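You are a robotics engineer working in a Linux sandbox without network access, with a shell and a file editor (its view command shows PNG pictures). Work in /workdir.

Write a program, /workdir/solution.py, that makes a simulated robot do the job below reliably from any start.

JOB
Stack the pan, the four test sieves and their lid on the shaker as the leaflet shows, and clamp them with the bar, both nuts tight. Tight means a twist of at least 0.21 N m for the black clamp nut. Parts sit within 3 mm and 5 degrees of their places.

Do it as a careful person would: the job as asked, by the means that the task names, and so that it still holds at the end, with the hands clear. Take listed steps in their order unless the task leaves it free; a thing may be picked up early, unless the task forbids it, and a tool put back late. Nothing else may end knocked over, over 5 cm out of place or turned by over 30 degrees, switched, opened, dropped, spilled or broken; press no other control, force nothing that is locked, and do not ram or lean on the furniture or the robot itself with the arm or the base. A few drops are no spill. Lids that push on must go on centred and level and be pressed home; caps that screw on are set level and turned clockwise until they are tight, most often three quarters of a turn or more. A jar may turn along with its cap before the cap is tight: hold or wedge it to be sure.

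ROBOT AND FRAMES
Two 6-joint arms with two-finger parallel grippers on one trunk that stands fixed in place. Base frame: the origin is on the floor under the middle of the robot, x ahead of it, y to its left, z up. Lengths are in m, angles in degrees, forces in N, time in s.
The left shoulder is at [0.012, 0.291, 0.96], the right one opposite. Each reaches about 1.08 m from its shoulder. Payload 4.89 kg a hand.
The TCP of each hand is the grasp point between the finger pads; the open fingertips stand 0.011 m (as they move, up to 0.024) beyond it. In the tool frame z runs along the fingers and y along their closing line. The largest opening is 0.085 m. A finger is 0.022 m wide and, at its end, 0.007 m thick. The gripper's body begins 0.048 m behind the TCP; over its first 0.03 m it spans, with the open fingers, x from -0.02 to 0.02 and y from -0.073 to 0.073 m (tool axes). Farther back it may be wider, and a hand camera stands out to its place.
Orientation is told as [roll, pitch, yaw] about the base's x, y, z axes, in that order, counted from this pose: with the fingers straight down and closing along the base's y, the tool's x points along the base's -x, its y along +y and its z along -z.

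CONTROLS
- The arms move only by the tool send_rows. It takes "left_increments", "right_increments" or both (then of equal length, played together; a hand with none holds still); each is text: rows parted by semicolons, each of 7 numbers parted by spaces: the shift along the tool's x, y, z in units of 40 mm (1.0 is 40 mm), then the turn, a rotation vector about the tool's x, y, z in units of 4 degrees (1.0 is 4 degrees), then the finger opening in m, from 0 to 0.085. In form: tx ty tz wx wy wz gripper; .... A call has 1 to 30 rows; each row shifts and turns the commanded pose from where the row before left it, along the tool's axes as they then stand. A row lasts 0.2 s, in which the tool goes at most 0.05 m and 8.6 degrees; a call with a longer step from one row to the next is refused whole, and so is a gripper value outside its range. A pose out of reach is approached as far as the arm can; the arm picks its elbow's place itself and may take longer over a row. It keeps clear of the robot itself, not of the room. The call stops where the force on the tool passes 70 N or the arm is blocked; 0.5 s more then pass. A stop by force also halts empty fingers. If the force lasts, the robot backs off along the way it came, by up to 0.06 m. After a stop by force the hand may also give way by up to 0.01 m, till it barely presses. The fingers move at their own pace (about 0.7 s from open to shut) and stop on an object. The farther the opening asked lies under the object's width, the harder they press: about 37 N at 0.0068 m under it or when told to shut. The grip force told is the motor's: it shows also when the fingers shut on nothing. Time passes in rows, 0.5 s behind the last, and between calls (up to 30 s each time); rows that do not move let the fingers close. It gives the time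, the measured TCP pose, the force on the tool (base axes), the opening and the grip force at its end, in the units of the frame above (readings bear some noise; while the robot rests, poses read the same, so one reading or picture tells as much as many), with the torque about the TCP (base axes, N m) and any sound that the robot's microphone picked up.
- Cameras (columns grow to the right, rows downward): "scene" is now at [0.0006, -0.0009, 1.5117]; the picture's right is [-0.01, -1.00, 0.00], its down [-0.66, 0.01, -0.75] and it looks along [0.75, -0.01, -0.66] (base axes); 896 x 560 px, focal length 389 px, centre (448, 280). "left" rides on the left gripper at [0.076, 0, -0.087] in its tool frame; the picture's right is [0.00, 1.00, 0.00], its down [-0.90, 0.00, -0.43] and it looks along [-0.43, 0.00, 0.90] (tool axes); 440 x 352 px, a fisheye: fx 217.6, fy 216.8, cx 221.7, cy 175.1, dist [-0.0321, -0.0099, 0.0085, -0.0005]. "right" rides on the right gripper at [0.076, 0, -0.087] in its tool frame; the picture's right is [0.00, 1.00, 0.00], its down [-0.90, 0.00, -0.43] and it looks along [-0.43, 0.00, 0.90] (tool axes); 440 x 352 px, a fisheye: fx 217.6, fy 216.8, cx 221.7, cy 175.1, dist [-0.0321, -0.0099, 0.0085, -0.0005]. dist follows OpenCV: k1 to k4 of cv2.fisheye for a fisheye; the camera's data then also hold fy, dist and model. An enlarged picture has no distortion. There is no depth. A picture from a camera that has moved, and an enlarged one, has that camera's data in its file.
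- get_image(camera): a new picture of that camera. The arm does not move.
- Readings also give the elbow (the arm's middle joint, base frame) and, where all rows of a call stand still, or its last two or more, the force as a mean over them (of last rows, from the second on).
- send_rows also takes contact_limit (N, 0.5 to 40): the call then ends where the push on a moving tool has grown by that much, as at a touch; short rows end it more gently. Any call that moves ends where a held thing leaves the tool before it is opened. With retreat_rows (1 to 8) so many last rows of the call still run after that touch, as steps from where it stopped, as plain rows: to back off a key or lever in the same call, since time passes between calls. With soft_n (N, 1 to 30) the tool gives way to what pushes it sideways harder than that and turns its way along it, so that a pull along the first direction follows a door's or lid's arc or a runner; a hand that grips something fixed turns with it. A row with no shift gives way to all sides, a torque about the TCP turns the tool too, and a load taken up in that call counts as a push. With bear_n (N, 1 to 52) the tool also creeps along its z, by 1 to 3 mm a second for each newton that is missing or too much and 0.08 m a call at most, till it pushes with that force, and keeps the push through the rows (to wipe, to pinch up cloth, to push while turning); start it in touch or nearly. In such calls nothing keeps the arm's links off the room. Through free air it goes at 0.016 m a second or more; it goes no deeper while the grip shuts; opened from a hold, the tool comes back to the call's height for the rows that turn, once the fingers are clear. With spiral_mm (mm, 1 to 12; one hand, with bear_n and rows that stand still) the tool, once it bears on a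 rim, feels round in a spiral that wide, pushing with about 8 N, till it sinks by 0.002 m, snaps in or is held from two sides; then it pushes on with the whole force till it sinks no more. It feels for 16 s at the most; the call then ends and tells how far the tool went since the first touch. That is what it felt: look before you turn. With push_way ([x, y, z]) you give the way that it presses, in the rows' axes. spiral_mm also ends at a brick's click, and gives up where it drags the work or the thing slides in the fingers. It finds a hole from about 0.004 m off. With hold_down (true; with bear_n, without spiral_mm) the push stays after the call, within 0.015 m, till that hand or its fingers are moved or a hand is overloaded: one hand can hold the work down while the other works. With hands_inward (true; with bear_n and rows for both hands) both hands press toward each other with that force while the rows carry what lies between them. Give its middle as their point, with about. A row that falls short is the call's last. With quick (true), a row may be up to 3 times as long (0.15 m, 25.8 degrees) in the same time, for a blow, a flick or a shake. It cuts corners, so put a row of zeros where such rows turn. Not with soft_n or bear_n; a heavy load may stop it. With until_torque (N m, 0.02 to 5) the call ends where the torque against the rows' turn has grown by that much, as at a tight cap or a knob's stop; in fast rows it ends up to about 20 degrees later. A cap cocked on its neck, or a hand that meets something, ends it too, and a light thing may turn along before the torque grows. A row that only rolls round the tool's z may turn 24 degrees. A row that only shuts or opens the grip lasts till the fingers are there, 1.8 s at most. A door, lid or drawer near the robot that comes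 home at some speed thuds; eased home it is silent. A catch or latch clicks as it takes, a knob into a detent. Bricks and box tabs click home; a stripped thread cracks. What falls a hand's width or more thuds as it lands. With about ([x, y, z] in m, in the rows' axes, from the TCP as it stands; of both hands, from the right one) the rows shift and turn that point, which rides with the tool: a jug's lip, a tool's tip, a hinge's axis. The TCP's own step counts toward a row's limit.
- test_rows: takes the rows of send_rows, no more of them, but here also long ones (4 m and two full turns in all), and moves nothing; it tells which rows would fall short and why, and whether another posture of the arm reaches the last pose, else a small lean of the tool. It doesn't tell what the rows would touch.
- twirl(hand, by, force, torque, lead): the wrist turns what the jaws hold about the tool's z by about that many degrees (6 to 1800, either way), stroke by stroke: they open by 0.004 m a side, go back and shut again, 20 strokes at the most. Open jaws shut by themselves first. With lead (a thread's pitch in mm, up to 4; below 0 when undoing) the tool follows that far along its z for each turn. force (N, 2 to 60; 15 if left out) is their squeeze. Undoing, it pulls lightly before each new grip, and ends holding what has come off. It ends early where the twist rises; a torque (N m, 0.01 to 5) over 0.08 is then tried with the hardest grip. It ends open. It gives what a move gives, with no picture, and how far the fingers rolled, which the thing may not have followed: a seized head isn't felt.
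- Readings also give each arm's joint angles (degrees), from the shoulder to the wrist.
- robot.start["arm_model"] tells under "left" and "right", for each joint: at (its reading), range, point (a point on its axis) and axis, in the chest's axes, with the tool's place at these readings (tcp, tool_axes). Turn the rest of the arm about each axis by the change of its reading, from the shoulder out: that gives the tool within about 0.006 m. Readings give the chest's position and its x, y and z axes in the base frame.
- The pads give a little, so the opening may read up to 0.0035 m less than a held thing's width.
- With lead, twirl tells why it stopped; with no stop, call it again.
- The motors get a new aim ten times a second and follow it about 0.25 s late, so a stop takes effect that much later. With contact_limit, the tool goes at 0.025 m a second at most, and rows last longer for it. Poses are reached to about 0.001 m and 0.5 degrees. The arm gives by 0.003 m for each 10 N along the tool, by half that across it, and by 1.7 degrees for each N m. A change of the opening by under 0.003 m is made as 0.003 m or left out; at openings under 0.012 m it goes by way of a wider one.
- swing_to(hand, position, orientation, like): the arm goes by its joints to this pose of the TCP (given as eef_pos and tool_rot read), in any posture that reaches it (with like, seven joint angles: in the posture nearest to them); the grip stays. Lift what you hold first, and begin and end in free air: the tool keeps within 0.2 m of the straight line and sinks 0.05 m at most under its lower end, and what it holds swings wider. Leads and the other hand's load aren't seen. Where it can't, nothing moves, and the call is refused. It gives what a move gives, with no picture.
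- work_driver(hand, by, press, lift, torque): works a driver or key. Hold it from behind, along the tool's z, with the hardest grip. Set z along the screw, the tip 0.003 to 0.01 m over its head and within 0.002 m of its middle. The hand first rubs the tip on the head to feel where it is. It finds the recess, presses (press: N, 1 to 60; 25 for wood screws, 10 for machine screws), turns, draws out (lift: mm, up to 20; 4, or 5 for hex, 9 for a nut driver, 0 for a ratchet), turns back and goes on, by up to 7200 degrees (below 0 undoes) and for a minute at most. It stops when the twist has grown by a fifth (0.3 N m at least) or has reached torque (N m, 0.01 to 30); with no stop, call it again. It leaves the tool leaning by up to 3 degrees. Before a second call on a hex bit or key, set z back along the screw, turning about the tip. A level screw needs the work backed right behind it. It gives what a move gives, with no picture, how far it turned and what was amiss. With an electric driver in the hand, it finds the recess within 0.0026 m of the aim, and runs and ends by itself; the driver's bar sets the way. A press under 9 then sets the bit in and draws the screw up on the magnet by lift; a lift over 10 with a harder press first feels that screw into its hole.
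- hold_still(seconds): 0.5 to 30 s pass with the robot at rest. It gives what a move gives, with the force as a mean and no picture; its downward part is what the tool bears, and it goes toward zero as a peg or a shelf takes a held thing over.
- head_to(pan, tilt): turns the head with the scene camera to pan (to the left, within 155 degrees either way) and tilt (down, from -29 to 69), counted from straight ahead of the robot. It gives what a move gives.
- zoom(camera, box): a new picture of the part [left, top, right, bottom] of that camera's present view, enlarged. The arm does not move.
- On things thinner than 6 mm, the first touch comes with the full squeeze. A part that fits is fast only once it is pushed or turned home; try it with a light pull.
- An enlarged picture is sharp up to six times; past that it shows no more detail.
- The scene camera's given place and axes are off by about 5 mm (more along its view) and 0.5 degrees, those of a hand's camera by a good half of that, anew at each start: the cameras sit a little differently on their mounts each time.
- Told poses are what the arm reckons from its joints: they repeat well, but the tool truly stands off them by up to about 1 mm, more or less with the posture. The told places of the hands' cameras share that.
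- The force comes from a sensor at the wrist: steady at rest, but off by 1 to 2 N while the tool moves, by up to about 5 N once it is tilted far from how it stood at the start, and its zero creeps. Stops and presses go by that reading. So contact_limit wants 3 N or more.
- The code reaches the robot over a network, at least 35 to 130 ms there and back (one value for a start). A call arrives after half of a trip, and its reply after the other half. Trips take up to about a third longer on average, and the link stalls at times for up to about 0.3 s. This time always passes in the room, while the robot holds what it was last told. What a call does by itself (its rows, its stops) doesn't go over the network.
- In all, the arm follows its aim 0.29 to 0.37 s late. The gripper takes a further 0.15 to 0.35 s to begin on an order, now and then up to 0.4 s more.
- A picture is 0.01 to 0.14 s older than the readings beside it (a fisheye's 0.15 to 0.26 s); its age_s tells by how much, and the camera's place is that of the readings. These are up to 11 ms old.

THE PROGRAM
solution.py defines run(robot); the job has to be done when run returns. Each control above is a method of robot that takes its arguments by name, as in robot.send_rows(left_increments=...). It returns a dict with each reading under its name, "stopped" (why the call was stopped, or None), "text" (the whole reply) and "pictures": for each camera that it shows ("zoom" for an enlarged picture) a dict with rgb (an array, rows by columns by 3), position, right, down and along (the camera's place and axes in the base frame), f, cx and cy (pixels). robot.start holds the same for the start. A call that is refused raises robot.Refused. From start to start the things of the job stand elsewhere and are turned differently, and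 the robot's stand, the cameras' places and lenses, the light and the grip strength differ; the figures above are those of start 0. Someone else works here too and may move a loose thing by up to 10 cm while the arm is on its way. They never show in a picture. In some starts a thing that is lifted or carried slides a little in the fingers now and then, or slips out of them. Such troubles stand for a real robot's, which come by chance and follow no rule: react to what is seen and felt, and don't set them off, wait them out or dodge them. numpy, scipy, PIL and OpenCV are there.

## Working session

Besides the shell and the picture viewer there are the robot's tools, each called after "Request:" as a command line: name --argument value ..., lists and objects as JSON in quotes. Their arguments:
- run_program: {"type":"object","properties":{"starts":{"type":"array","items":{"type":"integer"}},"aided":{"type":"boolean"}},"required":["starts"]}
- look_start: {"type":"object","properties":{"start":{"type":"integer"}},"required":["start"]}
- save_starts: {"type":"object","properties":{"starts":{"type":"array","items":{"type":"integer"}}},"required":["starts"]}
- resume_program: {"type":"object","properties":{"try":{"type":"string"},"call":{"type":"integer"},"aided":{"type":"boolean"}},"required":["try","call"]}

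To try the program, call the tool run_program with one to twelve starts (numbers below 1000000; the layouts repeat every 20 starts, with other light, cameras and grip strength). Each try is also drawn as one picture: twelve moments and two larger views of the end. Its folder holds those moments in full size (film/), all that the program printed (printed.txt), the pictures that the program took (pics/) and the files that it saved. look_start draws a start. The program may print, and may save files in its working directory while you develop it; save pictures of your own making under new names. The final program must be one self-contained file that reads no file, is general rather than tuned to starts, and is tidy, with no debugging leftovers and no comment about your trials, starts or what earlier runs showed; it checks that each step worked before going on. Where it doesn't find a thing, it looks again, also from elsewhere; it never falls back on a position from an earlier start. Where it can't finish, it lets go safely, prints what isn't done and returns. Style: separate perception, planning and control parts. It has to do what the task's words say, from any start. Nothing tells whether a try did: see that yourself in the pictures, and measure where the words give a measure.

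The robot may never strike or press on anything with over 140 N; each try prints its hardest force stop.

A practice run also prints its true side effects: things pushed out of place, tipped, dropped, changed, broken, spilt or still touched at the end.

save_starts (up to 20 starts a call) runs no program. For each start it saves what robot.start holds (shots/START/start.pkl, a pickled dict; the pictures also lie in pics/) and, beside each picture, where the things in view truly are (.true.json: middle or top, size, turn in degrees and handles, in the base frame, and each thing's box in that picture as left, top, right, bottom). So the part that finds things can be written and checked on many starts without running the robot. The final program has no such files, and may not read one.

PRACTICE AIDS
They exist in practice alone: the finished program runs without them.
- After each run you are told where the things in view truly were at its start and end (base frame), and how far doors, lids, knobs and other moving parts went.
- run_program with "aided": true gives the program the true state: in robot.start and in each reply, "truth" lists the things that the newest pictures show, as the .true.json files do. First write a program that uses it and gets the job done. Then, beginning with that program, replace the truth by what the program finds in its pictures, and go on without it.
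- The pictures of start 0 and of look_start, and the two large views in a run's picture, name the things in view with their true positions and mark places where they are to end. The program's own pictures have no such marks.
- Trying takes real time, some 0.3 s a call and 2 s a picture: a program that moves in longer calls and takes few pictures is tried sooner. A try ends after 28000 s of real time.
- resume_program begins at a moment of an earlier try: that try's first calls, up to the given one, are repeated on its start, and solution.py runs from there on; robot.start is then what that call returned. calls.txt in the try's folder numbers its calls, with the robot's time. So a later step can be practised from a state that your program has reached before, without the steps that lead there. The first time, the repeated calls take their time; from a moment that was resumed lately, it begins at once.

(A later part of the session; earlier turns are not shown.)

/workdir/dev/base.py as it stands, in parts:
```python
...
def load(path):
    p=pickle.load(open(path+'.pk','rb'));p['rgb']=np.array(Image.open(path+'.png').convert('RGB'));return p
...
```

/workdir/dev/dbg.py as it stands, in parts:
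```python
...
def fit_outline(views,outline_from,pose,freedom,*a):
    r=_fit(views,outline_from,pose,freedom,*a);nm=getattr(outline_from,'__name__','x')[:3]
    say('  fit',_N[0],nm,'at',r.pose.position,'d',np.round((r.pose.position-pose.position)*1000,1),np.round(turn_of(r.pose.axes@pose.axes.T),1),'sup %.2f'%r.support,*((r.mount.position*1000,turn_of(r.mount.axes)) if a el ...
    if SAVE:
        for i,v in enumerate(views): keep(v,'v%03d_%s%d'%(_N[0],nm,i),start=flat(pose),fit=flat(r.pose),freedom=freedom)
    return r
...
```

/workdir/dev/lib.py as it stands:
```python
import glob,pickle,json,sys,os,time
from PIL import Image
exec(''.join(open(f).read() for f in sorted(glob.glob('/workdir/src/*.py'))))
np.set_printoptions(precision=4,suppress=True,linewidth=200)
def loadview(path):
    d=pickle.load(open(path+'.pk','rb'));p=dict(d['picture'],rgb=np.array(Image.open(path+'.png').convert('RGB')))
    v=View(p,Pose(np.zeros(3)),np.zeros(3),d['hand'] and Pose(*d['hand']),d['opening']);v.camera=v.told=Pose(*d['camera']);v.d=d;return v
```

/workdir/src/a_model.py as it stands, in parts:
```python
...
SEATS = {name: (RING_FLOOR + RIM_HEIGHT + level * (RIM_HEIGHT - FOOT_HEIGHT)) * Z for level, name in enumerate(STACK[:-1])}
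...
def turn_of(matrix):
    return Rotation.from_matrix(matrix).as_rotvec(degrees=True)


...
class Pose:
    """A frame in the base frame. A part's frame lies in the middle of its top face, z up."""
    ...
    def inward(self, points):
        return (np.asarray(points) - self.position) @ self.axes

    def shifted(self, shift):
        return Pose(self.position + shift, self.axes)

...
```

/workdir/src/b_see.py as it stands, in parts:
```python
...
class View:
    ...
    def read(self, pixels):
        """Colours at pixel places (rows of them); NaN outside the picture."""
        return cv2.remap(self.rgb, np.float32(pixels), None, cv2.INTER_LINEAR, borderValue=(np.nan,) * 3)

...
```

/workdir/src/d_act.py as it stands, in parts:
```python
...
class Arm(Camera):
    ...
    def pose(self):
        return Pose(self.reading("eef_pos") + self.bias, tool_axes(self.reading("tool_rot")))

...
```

View /workdir/tmp/a.png

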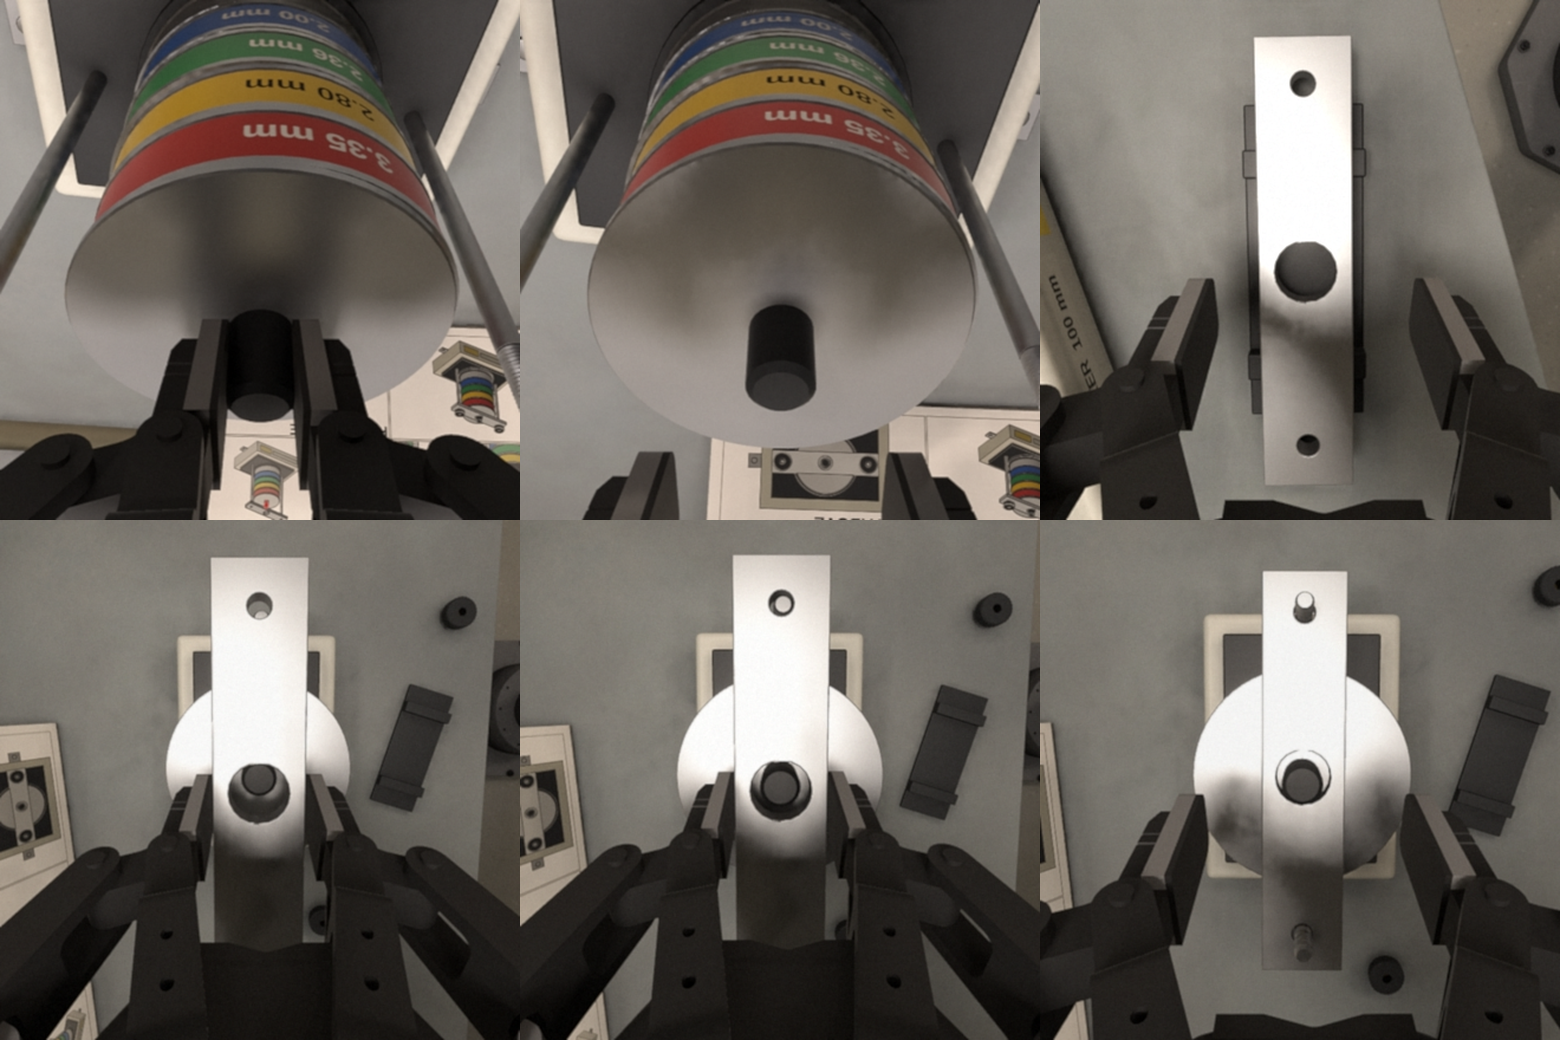

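```bash
cd /workdir && cat dev/e8.py dev/e7.py; grep -vE "^ #" runs/014_start0/log.txt | cut -c1-160 | head -60; grep -E "^ #" runs/014_start0/log.txt | cut -c1-200 | sed -n 1,22p
```

```text
def tr(j,a):
    j.robot.get_image(camera='scene');say('truth',[(t['centre'],t['yaw'],t['tilt'],t['foot_top_z']) for t in j.robot.truth if ('nut' in t['name'] or 'clamp bar' in t['name']) and t['centre'][2]>.9])
def shots(j,a,tag):
    bar=j.seat_of('bar');j.scene.wide();keep(j.scene.enlarged(bar.outward(np.array([(x,y,z) for x in(-.04,.04) for y in(-.11,.11) for z in(-.02,.03)]))),tag+'_scene')
    keep(a.close_view('bar',bar),tag+'_bar');tr(j,a)
def tighten(j,a,name,hold):
    nut=a.pose@hold;a.set_opening(.042);a.straight(a.aim.shifted(.03*Z));j.placed[name]=nut
    s=Spanner(a,nut,j.solids(name));say('strokes',s.middle,s.half,tool_angles(s.pose_at(0).axes));a.travel(s.pose_at(0).shifted(.03*Z),j.solids());shots(j,a,'r0');a.straight(s.pose_at(0),step=.005)
    say('turned',s.turn(1800,.25));s.swing(0);a.straight(a.aim.shifted(.03*Z),rest=2);shots(j,a,'r1');a.straight(s.pose_at(0),step=.005)
    _pk.dump((j.state(),s.centre),open('state_r.pk','wb'));say('call',_N[0]);raise Trouble('end')
Job.tighten=tighten
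def run(robot):
  try:
    st,name,hand,hold=_pk.load(open('/workdir/runs/011_start0/state_nut.pk','rb'));j=restored(robot,st);a=j.arms[hand];a.opening=.042
    nut=Pose(np.array([.8748,.1244,.9551]));j.placed[name]=nut;s=Spanner(a,nut,j.solids(name));say('strokes',s.middle,s.half,tool_angles(s.pose_at(0).axes))
    a.straight(a.aim.shifted(.03*Z))
    for i,d in enumerate((0,-90,-45,-45,-45)):
        if d: a.straight(s.pose_at(0),step=.005);s.turn(d,.3);s.swing(0)
        a.straight(s.pose_at(0).shifted(.03*Z),rest=2);shots(j,a,'l%d'%i)
    j.placed[name]=Pose(s.centre);j.install('nut right')
  except Exception: say(_tb.format_exc()[-400:])
def run(robot):
  try:
    j=restored(robot,_pk.load(open('/workdir/runs/009_start0/state_125.pk','rb')));a=j.arms['left'];a.opening=0;name='bar';del j.loose['bar']
    p=Pose(np.array([.8763,.0528,.9796]),j.shaker.axes);hold=j.held(a,name,a.pose.inverse()@p);seat=j.seat_of(name)
    def gap(): return np.round(seat.inward((a.pose@hold).position)*1000,1)
    for mode,off in (('c8',(0,0)),('c8',(1.3,0)),('c8',(0,-1.3)),('soft',(0,0)),('soft',(1.3,0)),('spi',(0,0)),('spi',(2.5,0)),('spi',(-1.5,2.5)),('c8',(0,0))):
        goal=(seat@hold.inverse()).shifted(np.array([*off,0])/1000)
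        a.straight(goal.shifted(.034*Z),step=.003,turn=1);say('--',mode,off,gap())
        if mode=='c8': a.straight(goal.shifted(-.003*Z),step=.002,contact_limit=8)
        if mode=='soft': a.straight(goal.shifted(-.003*Z),step=.002,contact_limit=8,soft_n=1.5)
        if mode=='spi': a.follow([a.aim]*10,bear_n=6,spiral_mm=4,push_way=[float(v) for v in -Z@a.aim.axes]);a.aim=a.pose
        say('   end',gap())
        if mode=='c8' and off==(0,0) and _N[0]>20: break
        a.aim=a.pose;a.straight(a.aim.shifted((.040-gap()[2]/1000)*Z),step=.004,rest=2);hold=j.held(a,name,hold)
  except Exception: say(_tb.format_exc())
strokes -22.5 75.0 [  0.   -5.  -22.5]
truth [([0.875, 0.051, 0.937], -90.0, 3, [0.926, 0.947]), ([0.875, 0.124, 0.947], -178.0, 0, [0.938, 0.955])]
truth [([0.875, 0.05, 0.936], -90.0, 2, [0.928, 0.944]), ([0.875, 0.124, 0.947], -87.0, 0, [0.938, 0.956])]
truth [([0.875, 0.05, 0.935], -90.0, 1, [0.928, 0.942]), ([0.875, 0.124, 0.947], -43.0, 0, [0.939, 0.956])]
truth [([0.874, 0.05, 0.934], -90.0, 0, [0.929, 0.94]), ([0.875, 0.124, 0.947], 2.0, 0, [0.939, 0.956])]
truth [([0.875, 0.05, 0.934], -90.0, 0, [0.929, 0.939]), ([0.875, 0.124, 0.947], 47.0, 0, [0.939, 0.956])]
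== install nut right from call 50
PLAN nut right right cost 0.96 tool [  0. -10.  22.] [  0. -10.  22.]
  find 53 nut right [ 0.6545 -0.088   0.757 ] -0 like 1.16
  fit 54 nut at [ 0.6538 -0.0887  0.757 ] d [-0.7 -0.7 -0.1] [0. 0. 0.] sup 0.75
  fit 60 nut at [ 0.8751 -0.0225  0.9858] d [ 0.7 -0.9 -0.3] [ 0.5 -0.1 -0. ] sup 0.70
  fit 63 nut at [ 0.8743 -0.0228  0.9628] d [ 0.4 -0.3 -0.3] [-0.4 -0.3 -0. ] sup 0.66
lowered nut right [-0.64 -0.27  6.76] lean 0.5
strokes 30.0 52.5 [  0. -20.  30.]
truth [([0.875, 0.05, 0.934], -90.0, 0, [0.929, 0.939]), ([0.875, 0.124, 0.947], 47.0, 0, [0.939, 0.956]), ([0.875, -0.024, 0.955], 27.0, 0, [0.946, 0.963])]
turned 1800.0
truth [([0.875, 0.05, 0.934], -90.0, 0, [0.929, 0.939]), ([0.875, 0.124, 0.947], 47.0, 0, [0.939, 0.956]), ([0.875, -0.024, 0.949], 20.0, 0, [0.94, 0.957])]
call 150
^^^^^^^^^
  File "solution.py", line 1089, in install
    return self.tighten(arm, name, hold)
           ~~~~~~~~~~~~^^^^^^^^^^^^^^^^^
  File "solution.py", line 1174, in tighten
    _pk.dump((j.state(),s.centre),open('state_r.pk','wb'));say('call',_N[0]);raise Trouble('end')
                                                                             ^^^^^^^^^^^^^^^^^^^^
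<run_path>.Trouble: end

 #1 562.8 send l n3  [0.8735, 0.1247, 0.9955] [0.0, -5.0, -62.3] F [0.3, -0.3, -0.2] T [0.03, 0.05, 0.02] w 0.0416 0.0 
 #2 566.0 send l n12  [0.8731, 0.1243, 0.9954] [-0.1, -4.9, -22.9] F [0.4, -0.2, 0.0] T [0.02, 0.07, 0.02] w 0.0416 0.1 
 #7 569.1 send l n8  [0.873, 0.1243, 0.9653] [-0.1, -4.9, -23.0] F [0.1, -0.1, 0.3] T [0.01, 0.03, 0.04] w 0.0416 0.2 
 #8 571.2 send l n7  [0.8735, 0.1248, 0.9654] [-0.1, -4.9, -67.7] F [0.2, 0.0, 0.3] T [-0.01, 0.05, 0.03] w 0.0416 0.0 
 #9 572.5 send l n1  [0.8744, 0.1252, 0.9655] [0.1, -5.1, -67.7] F [3.9, -0.1, 1.9] T [-0.06, 0.05, 0.01] w 0.0317 18.1 
 #10 575.8 send l n13 {'until_torque': 0.3} [0.8739, 0.1238, 0.966] [0.2, -5.4, 22.3] F [3.9, 1.3, 1.9] T [0.0, 0.0, -0.01] w 0.0314 17.7 
 #11 577.5 send l n1  [0.8739, 0.1239, 0.966] [0.2, -5.3, 22.3] F [-0.1, -0.1, 0.0] T [0.0, 0.01, 0.02] w 0.0416 0.0 
 #12 579.5 send l n7  [0.8724, 0.1241, 0.9658] [0.1, -4.9, -22.5] F [0.2, -0.2, 0.0] T [0.03, 0.05, 0.03] w 0.0416 0.1 
 #13 581.1 send l n4  [0.8721, 0.1239, 0.995] [0.1, -4.9, -22.5] F [-0.2, 0.0, -0.5] T [-0.01, -0.01, 0.0] w 0.0416 0.2 
 #18 584.2 send l n8  [0.8724, 0.124, 0.9652] [0.1, -4.9, -22.5] F [0.0, -0.1, 0.3] T [0.0, 0.03, 0.02] w 0.0416 0.0 
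 #19 585.7 send l n4  [0.8724, 0.1246, 0.9649] [0.1, -4.9, -45.2] F [0.1, 0.0, 0.1] T [-0.01, 0.03, 0.02] w 0.0416 0.0 
 #20 587.0 send l n1  [0.8736, 0.1255, 0.9653] [0.2, -5.0, -45.2] F [3.3, 1.5, -0.1] T [0.03, 0.03, 0.03] w 0.0314 17.5 
 #21 589.0 send l n7 {'until_torque': 0.3} [0.8731, 0.1242, 0.9653] [0.1, -5.0, -0.5] F [0.0, 0.8, 0.2] T [-0.01, 0.03, 0.02] w 0.0314 16.6 
 #22 590.3 send l n1  [0.8731, 0.1242, 0.9653] [0.1, -5.0, -0.5] F [0.0, 0.0, 0.3] T [-0.01, 0.04, 0.02] w 0.0422 0.0 
 #23 591.8 send l n4  [0.873, 0.1243, 0.9655] [0.1, -5.0, -22.5] F [-0.1, 0.0, 0.4] T [-0.01, 0.02, 0.02] w 0.0422 0.1 
 #24 593.3 send l n4  [0.8727, 0.1241, 0.9951] [0.1, -5.0, -22.4] F [0.0, 0.1, 0.0] T [-0.02, 0.02, 0.01] w 0.0422 0.1 
 #29 596.4 send l n8  [0.8727, 0.1242, 0.9649] [0.1, -5.0, -22.4] F [0.2, -0.3, 0.3] T [0.03, 0.05, 0.03] w 0.0422 0.0 
 #30 597.9 send l n4  [0.873, 0.1247, 0.9647] [0.2, -5.0, -45.1] F [0.3, -0.1, 0.0] T [0.0, 0.07, 0.02] w 0.0422 0.0 
 #31 599.3 send l n1  [0.8735, 0.1254, 0.9652] [0.2, -5.1, -45.0] F [3.2, 1.6, 0.0] T [0.14, -0.03, 0.01] w 0.032 17.2 
 #32 601.4 send l n7 {'until_torque': 0.3} [0.8733, 0.1243, 0.9651] [0.1, -5.0, 0.0] F [2.7, 3.5, 0.1] T [-0.05, -0.03, -0.01] w 0.032 17.4 
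 #33 603.1 send l n1  [0.8733, 0.1242, 0.965] [0.1, -4.9, 0.0] F [0.0, -0.1, 0.0] T [0.01, 0.03, 0.02] w 0.0419 0.1 
 #34 604.6 send l n4  [0.8721, 0.1242, 0.9655] [0.1, -4.9, -22.4] F [0.0, -0.3, 0.0] T [0.03, 0.04, 0.02] w 0.0419 0.1 
```

```bash
cd /workdir && python3 - <<'E'
import json,glob,numpy as np
from PIL import Image
ims=[]
for s in range(20):
    f=glob.glob(f'shots/{s}/pics/*scene.png')[0];t=json.load(open(f[:-4]+'.true.json'))
    t=t if isinstance(t,list) else t.get('things',t)
    b=[x for x in t if 'leaflet' in x['name']]
    if not b: print(s,'none');continue
    b=b[0]['box'];im=Image.open(f).convert('RGB').crop([b[0]-2,b[1]-2,b[2]+2,b[3]+2]).resize((390,290),Image.LANCZOS);ims.append(im)
W=Image.new('RGB',(4*390,5*290))
for i,im in enumerate(ims): W.paste(im,(i%4*390,i//4*290))
W.save('tmp/a.png')
E
```

```text
0 none
1 none
2 none
3 none
4 none
5 none
6 none
7 none
8 none
9 none
10 none
11 none
12 none
13 none
14 none
15 none
16 none
17 none
18 none
19 none
```

View /workdir/tmp/a.png

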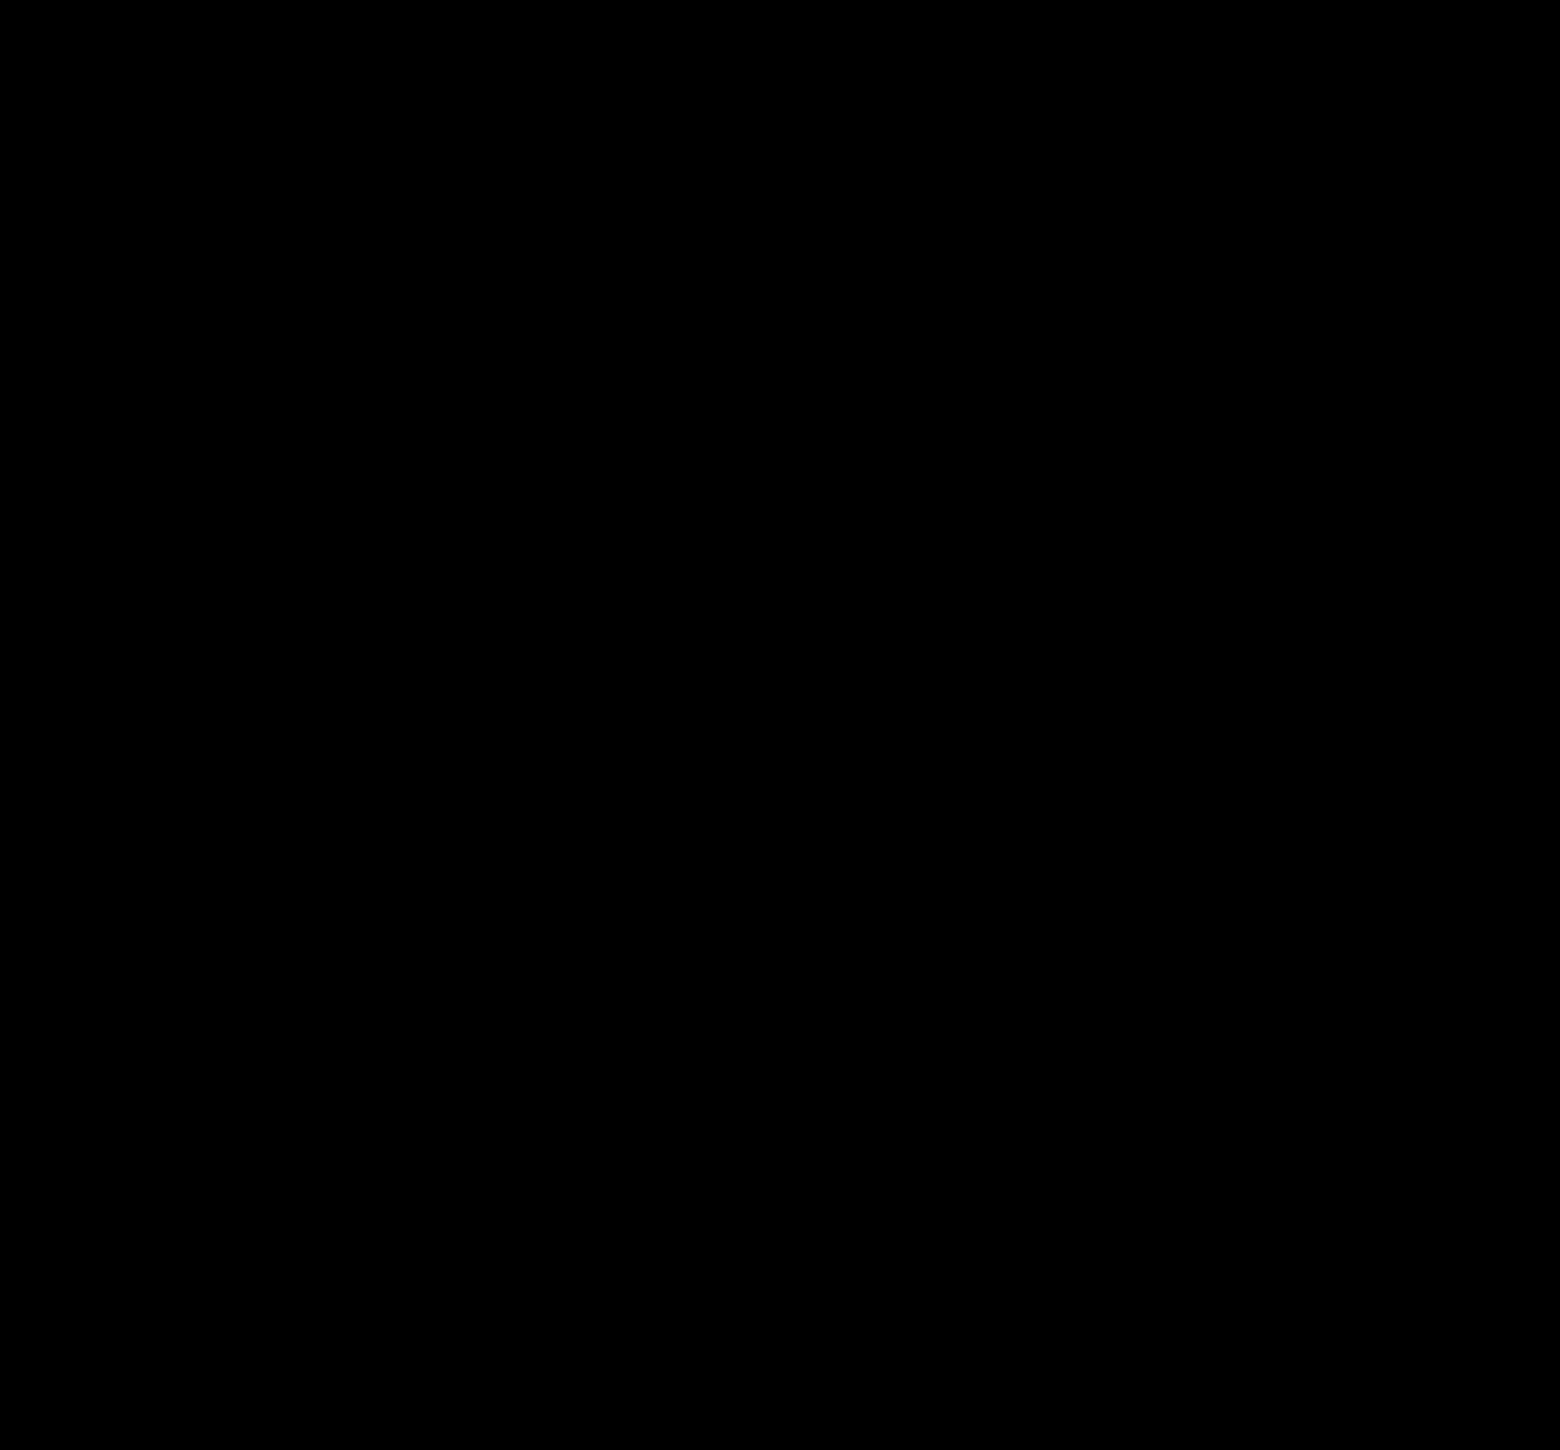

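```bash
cd /workdir && cat > dev/t6.py <<'E'
exec(open('/workdir/dev/lib.py').read())
st,c=pickle.load(open('runs/014_start0/state_r.pk','rb'));sh=Pose(*st['shaker']);print(sh.position,sh.yaw)
for tag in 'l0 l1 l2 l3 l4 r0 r1'.split():
    v=loadview(f'runs/014_start0/{tag}_bar');bar=sh@Pose(SEATS['bar'])
    f=fit_outline([v],bar_outline,bar,[.001,.001,.002,2,0,1]);nm='nut left' if tag[0]=='l' else 'nut right'
    n0=(sh@Pose(SEATS[nm])).shifted(.004*Z);n=fit_outline([v],nut_outline,n0,[.001,.001,.003,0,0,0])
    print(tag,bar.inward(f.pose.position)*1000,turn_of(bar.axes.T@f.pose.axes).round(2),'%.2f'%f.support,'nut',(sh@Pose(SEATS[nm])).inward(n.pose.position)*1000,'%.2f'%n.support)
E
python3 dev/t6.py
```

```text
[0.8745 0.0517 0.7925] 0.2053663905102324
l0 [-0.415   0.4487  1.5512] [-3.3   0.    0.44] 0.66 nut [ 0.5663 -0.4386 -3.5449] 0.75
l1 [-0.4611  0.6459  1.166 ] [-1.65  0.    0.37] 0.66 nut [ 0.8643 -0.2588 -3.024 ] 0.76
l2 [-0.7219  0.4697  0.6639] [-0.95  0.    0.12] 0.66 nut [ 0.6832 -0.4098 -2.6753] 0.77
l3 [-1.1341  0.6191  0.1644] [-0.13 -0.   -0.08] 0.65 nut [ 0.4588 -0.3237 -2.4848] 0.79
l4 [-0.9912  0.4444 -0.3777] [ 0.32 -0.   -0.15] 0.63 nut [ 0.6393 -0.4491 -2.6391] 0.80
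r0 [-1.0208 -0.0395 -0.43  ] [-0.72  0.   -0.78] 0.60 nut [0.4392 0.2403 5.722 ] 0.77
r1 [-1.1388  0.116  -0.8322] [-0.14  0.   -0.32] 0.59 nut [-0.2911 -0.2395 -0.1123] 0.85
```

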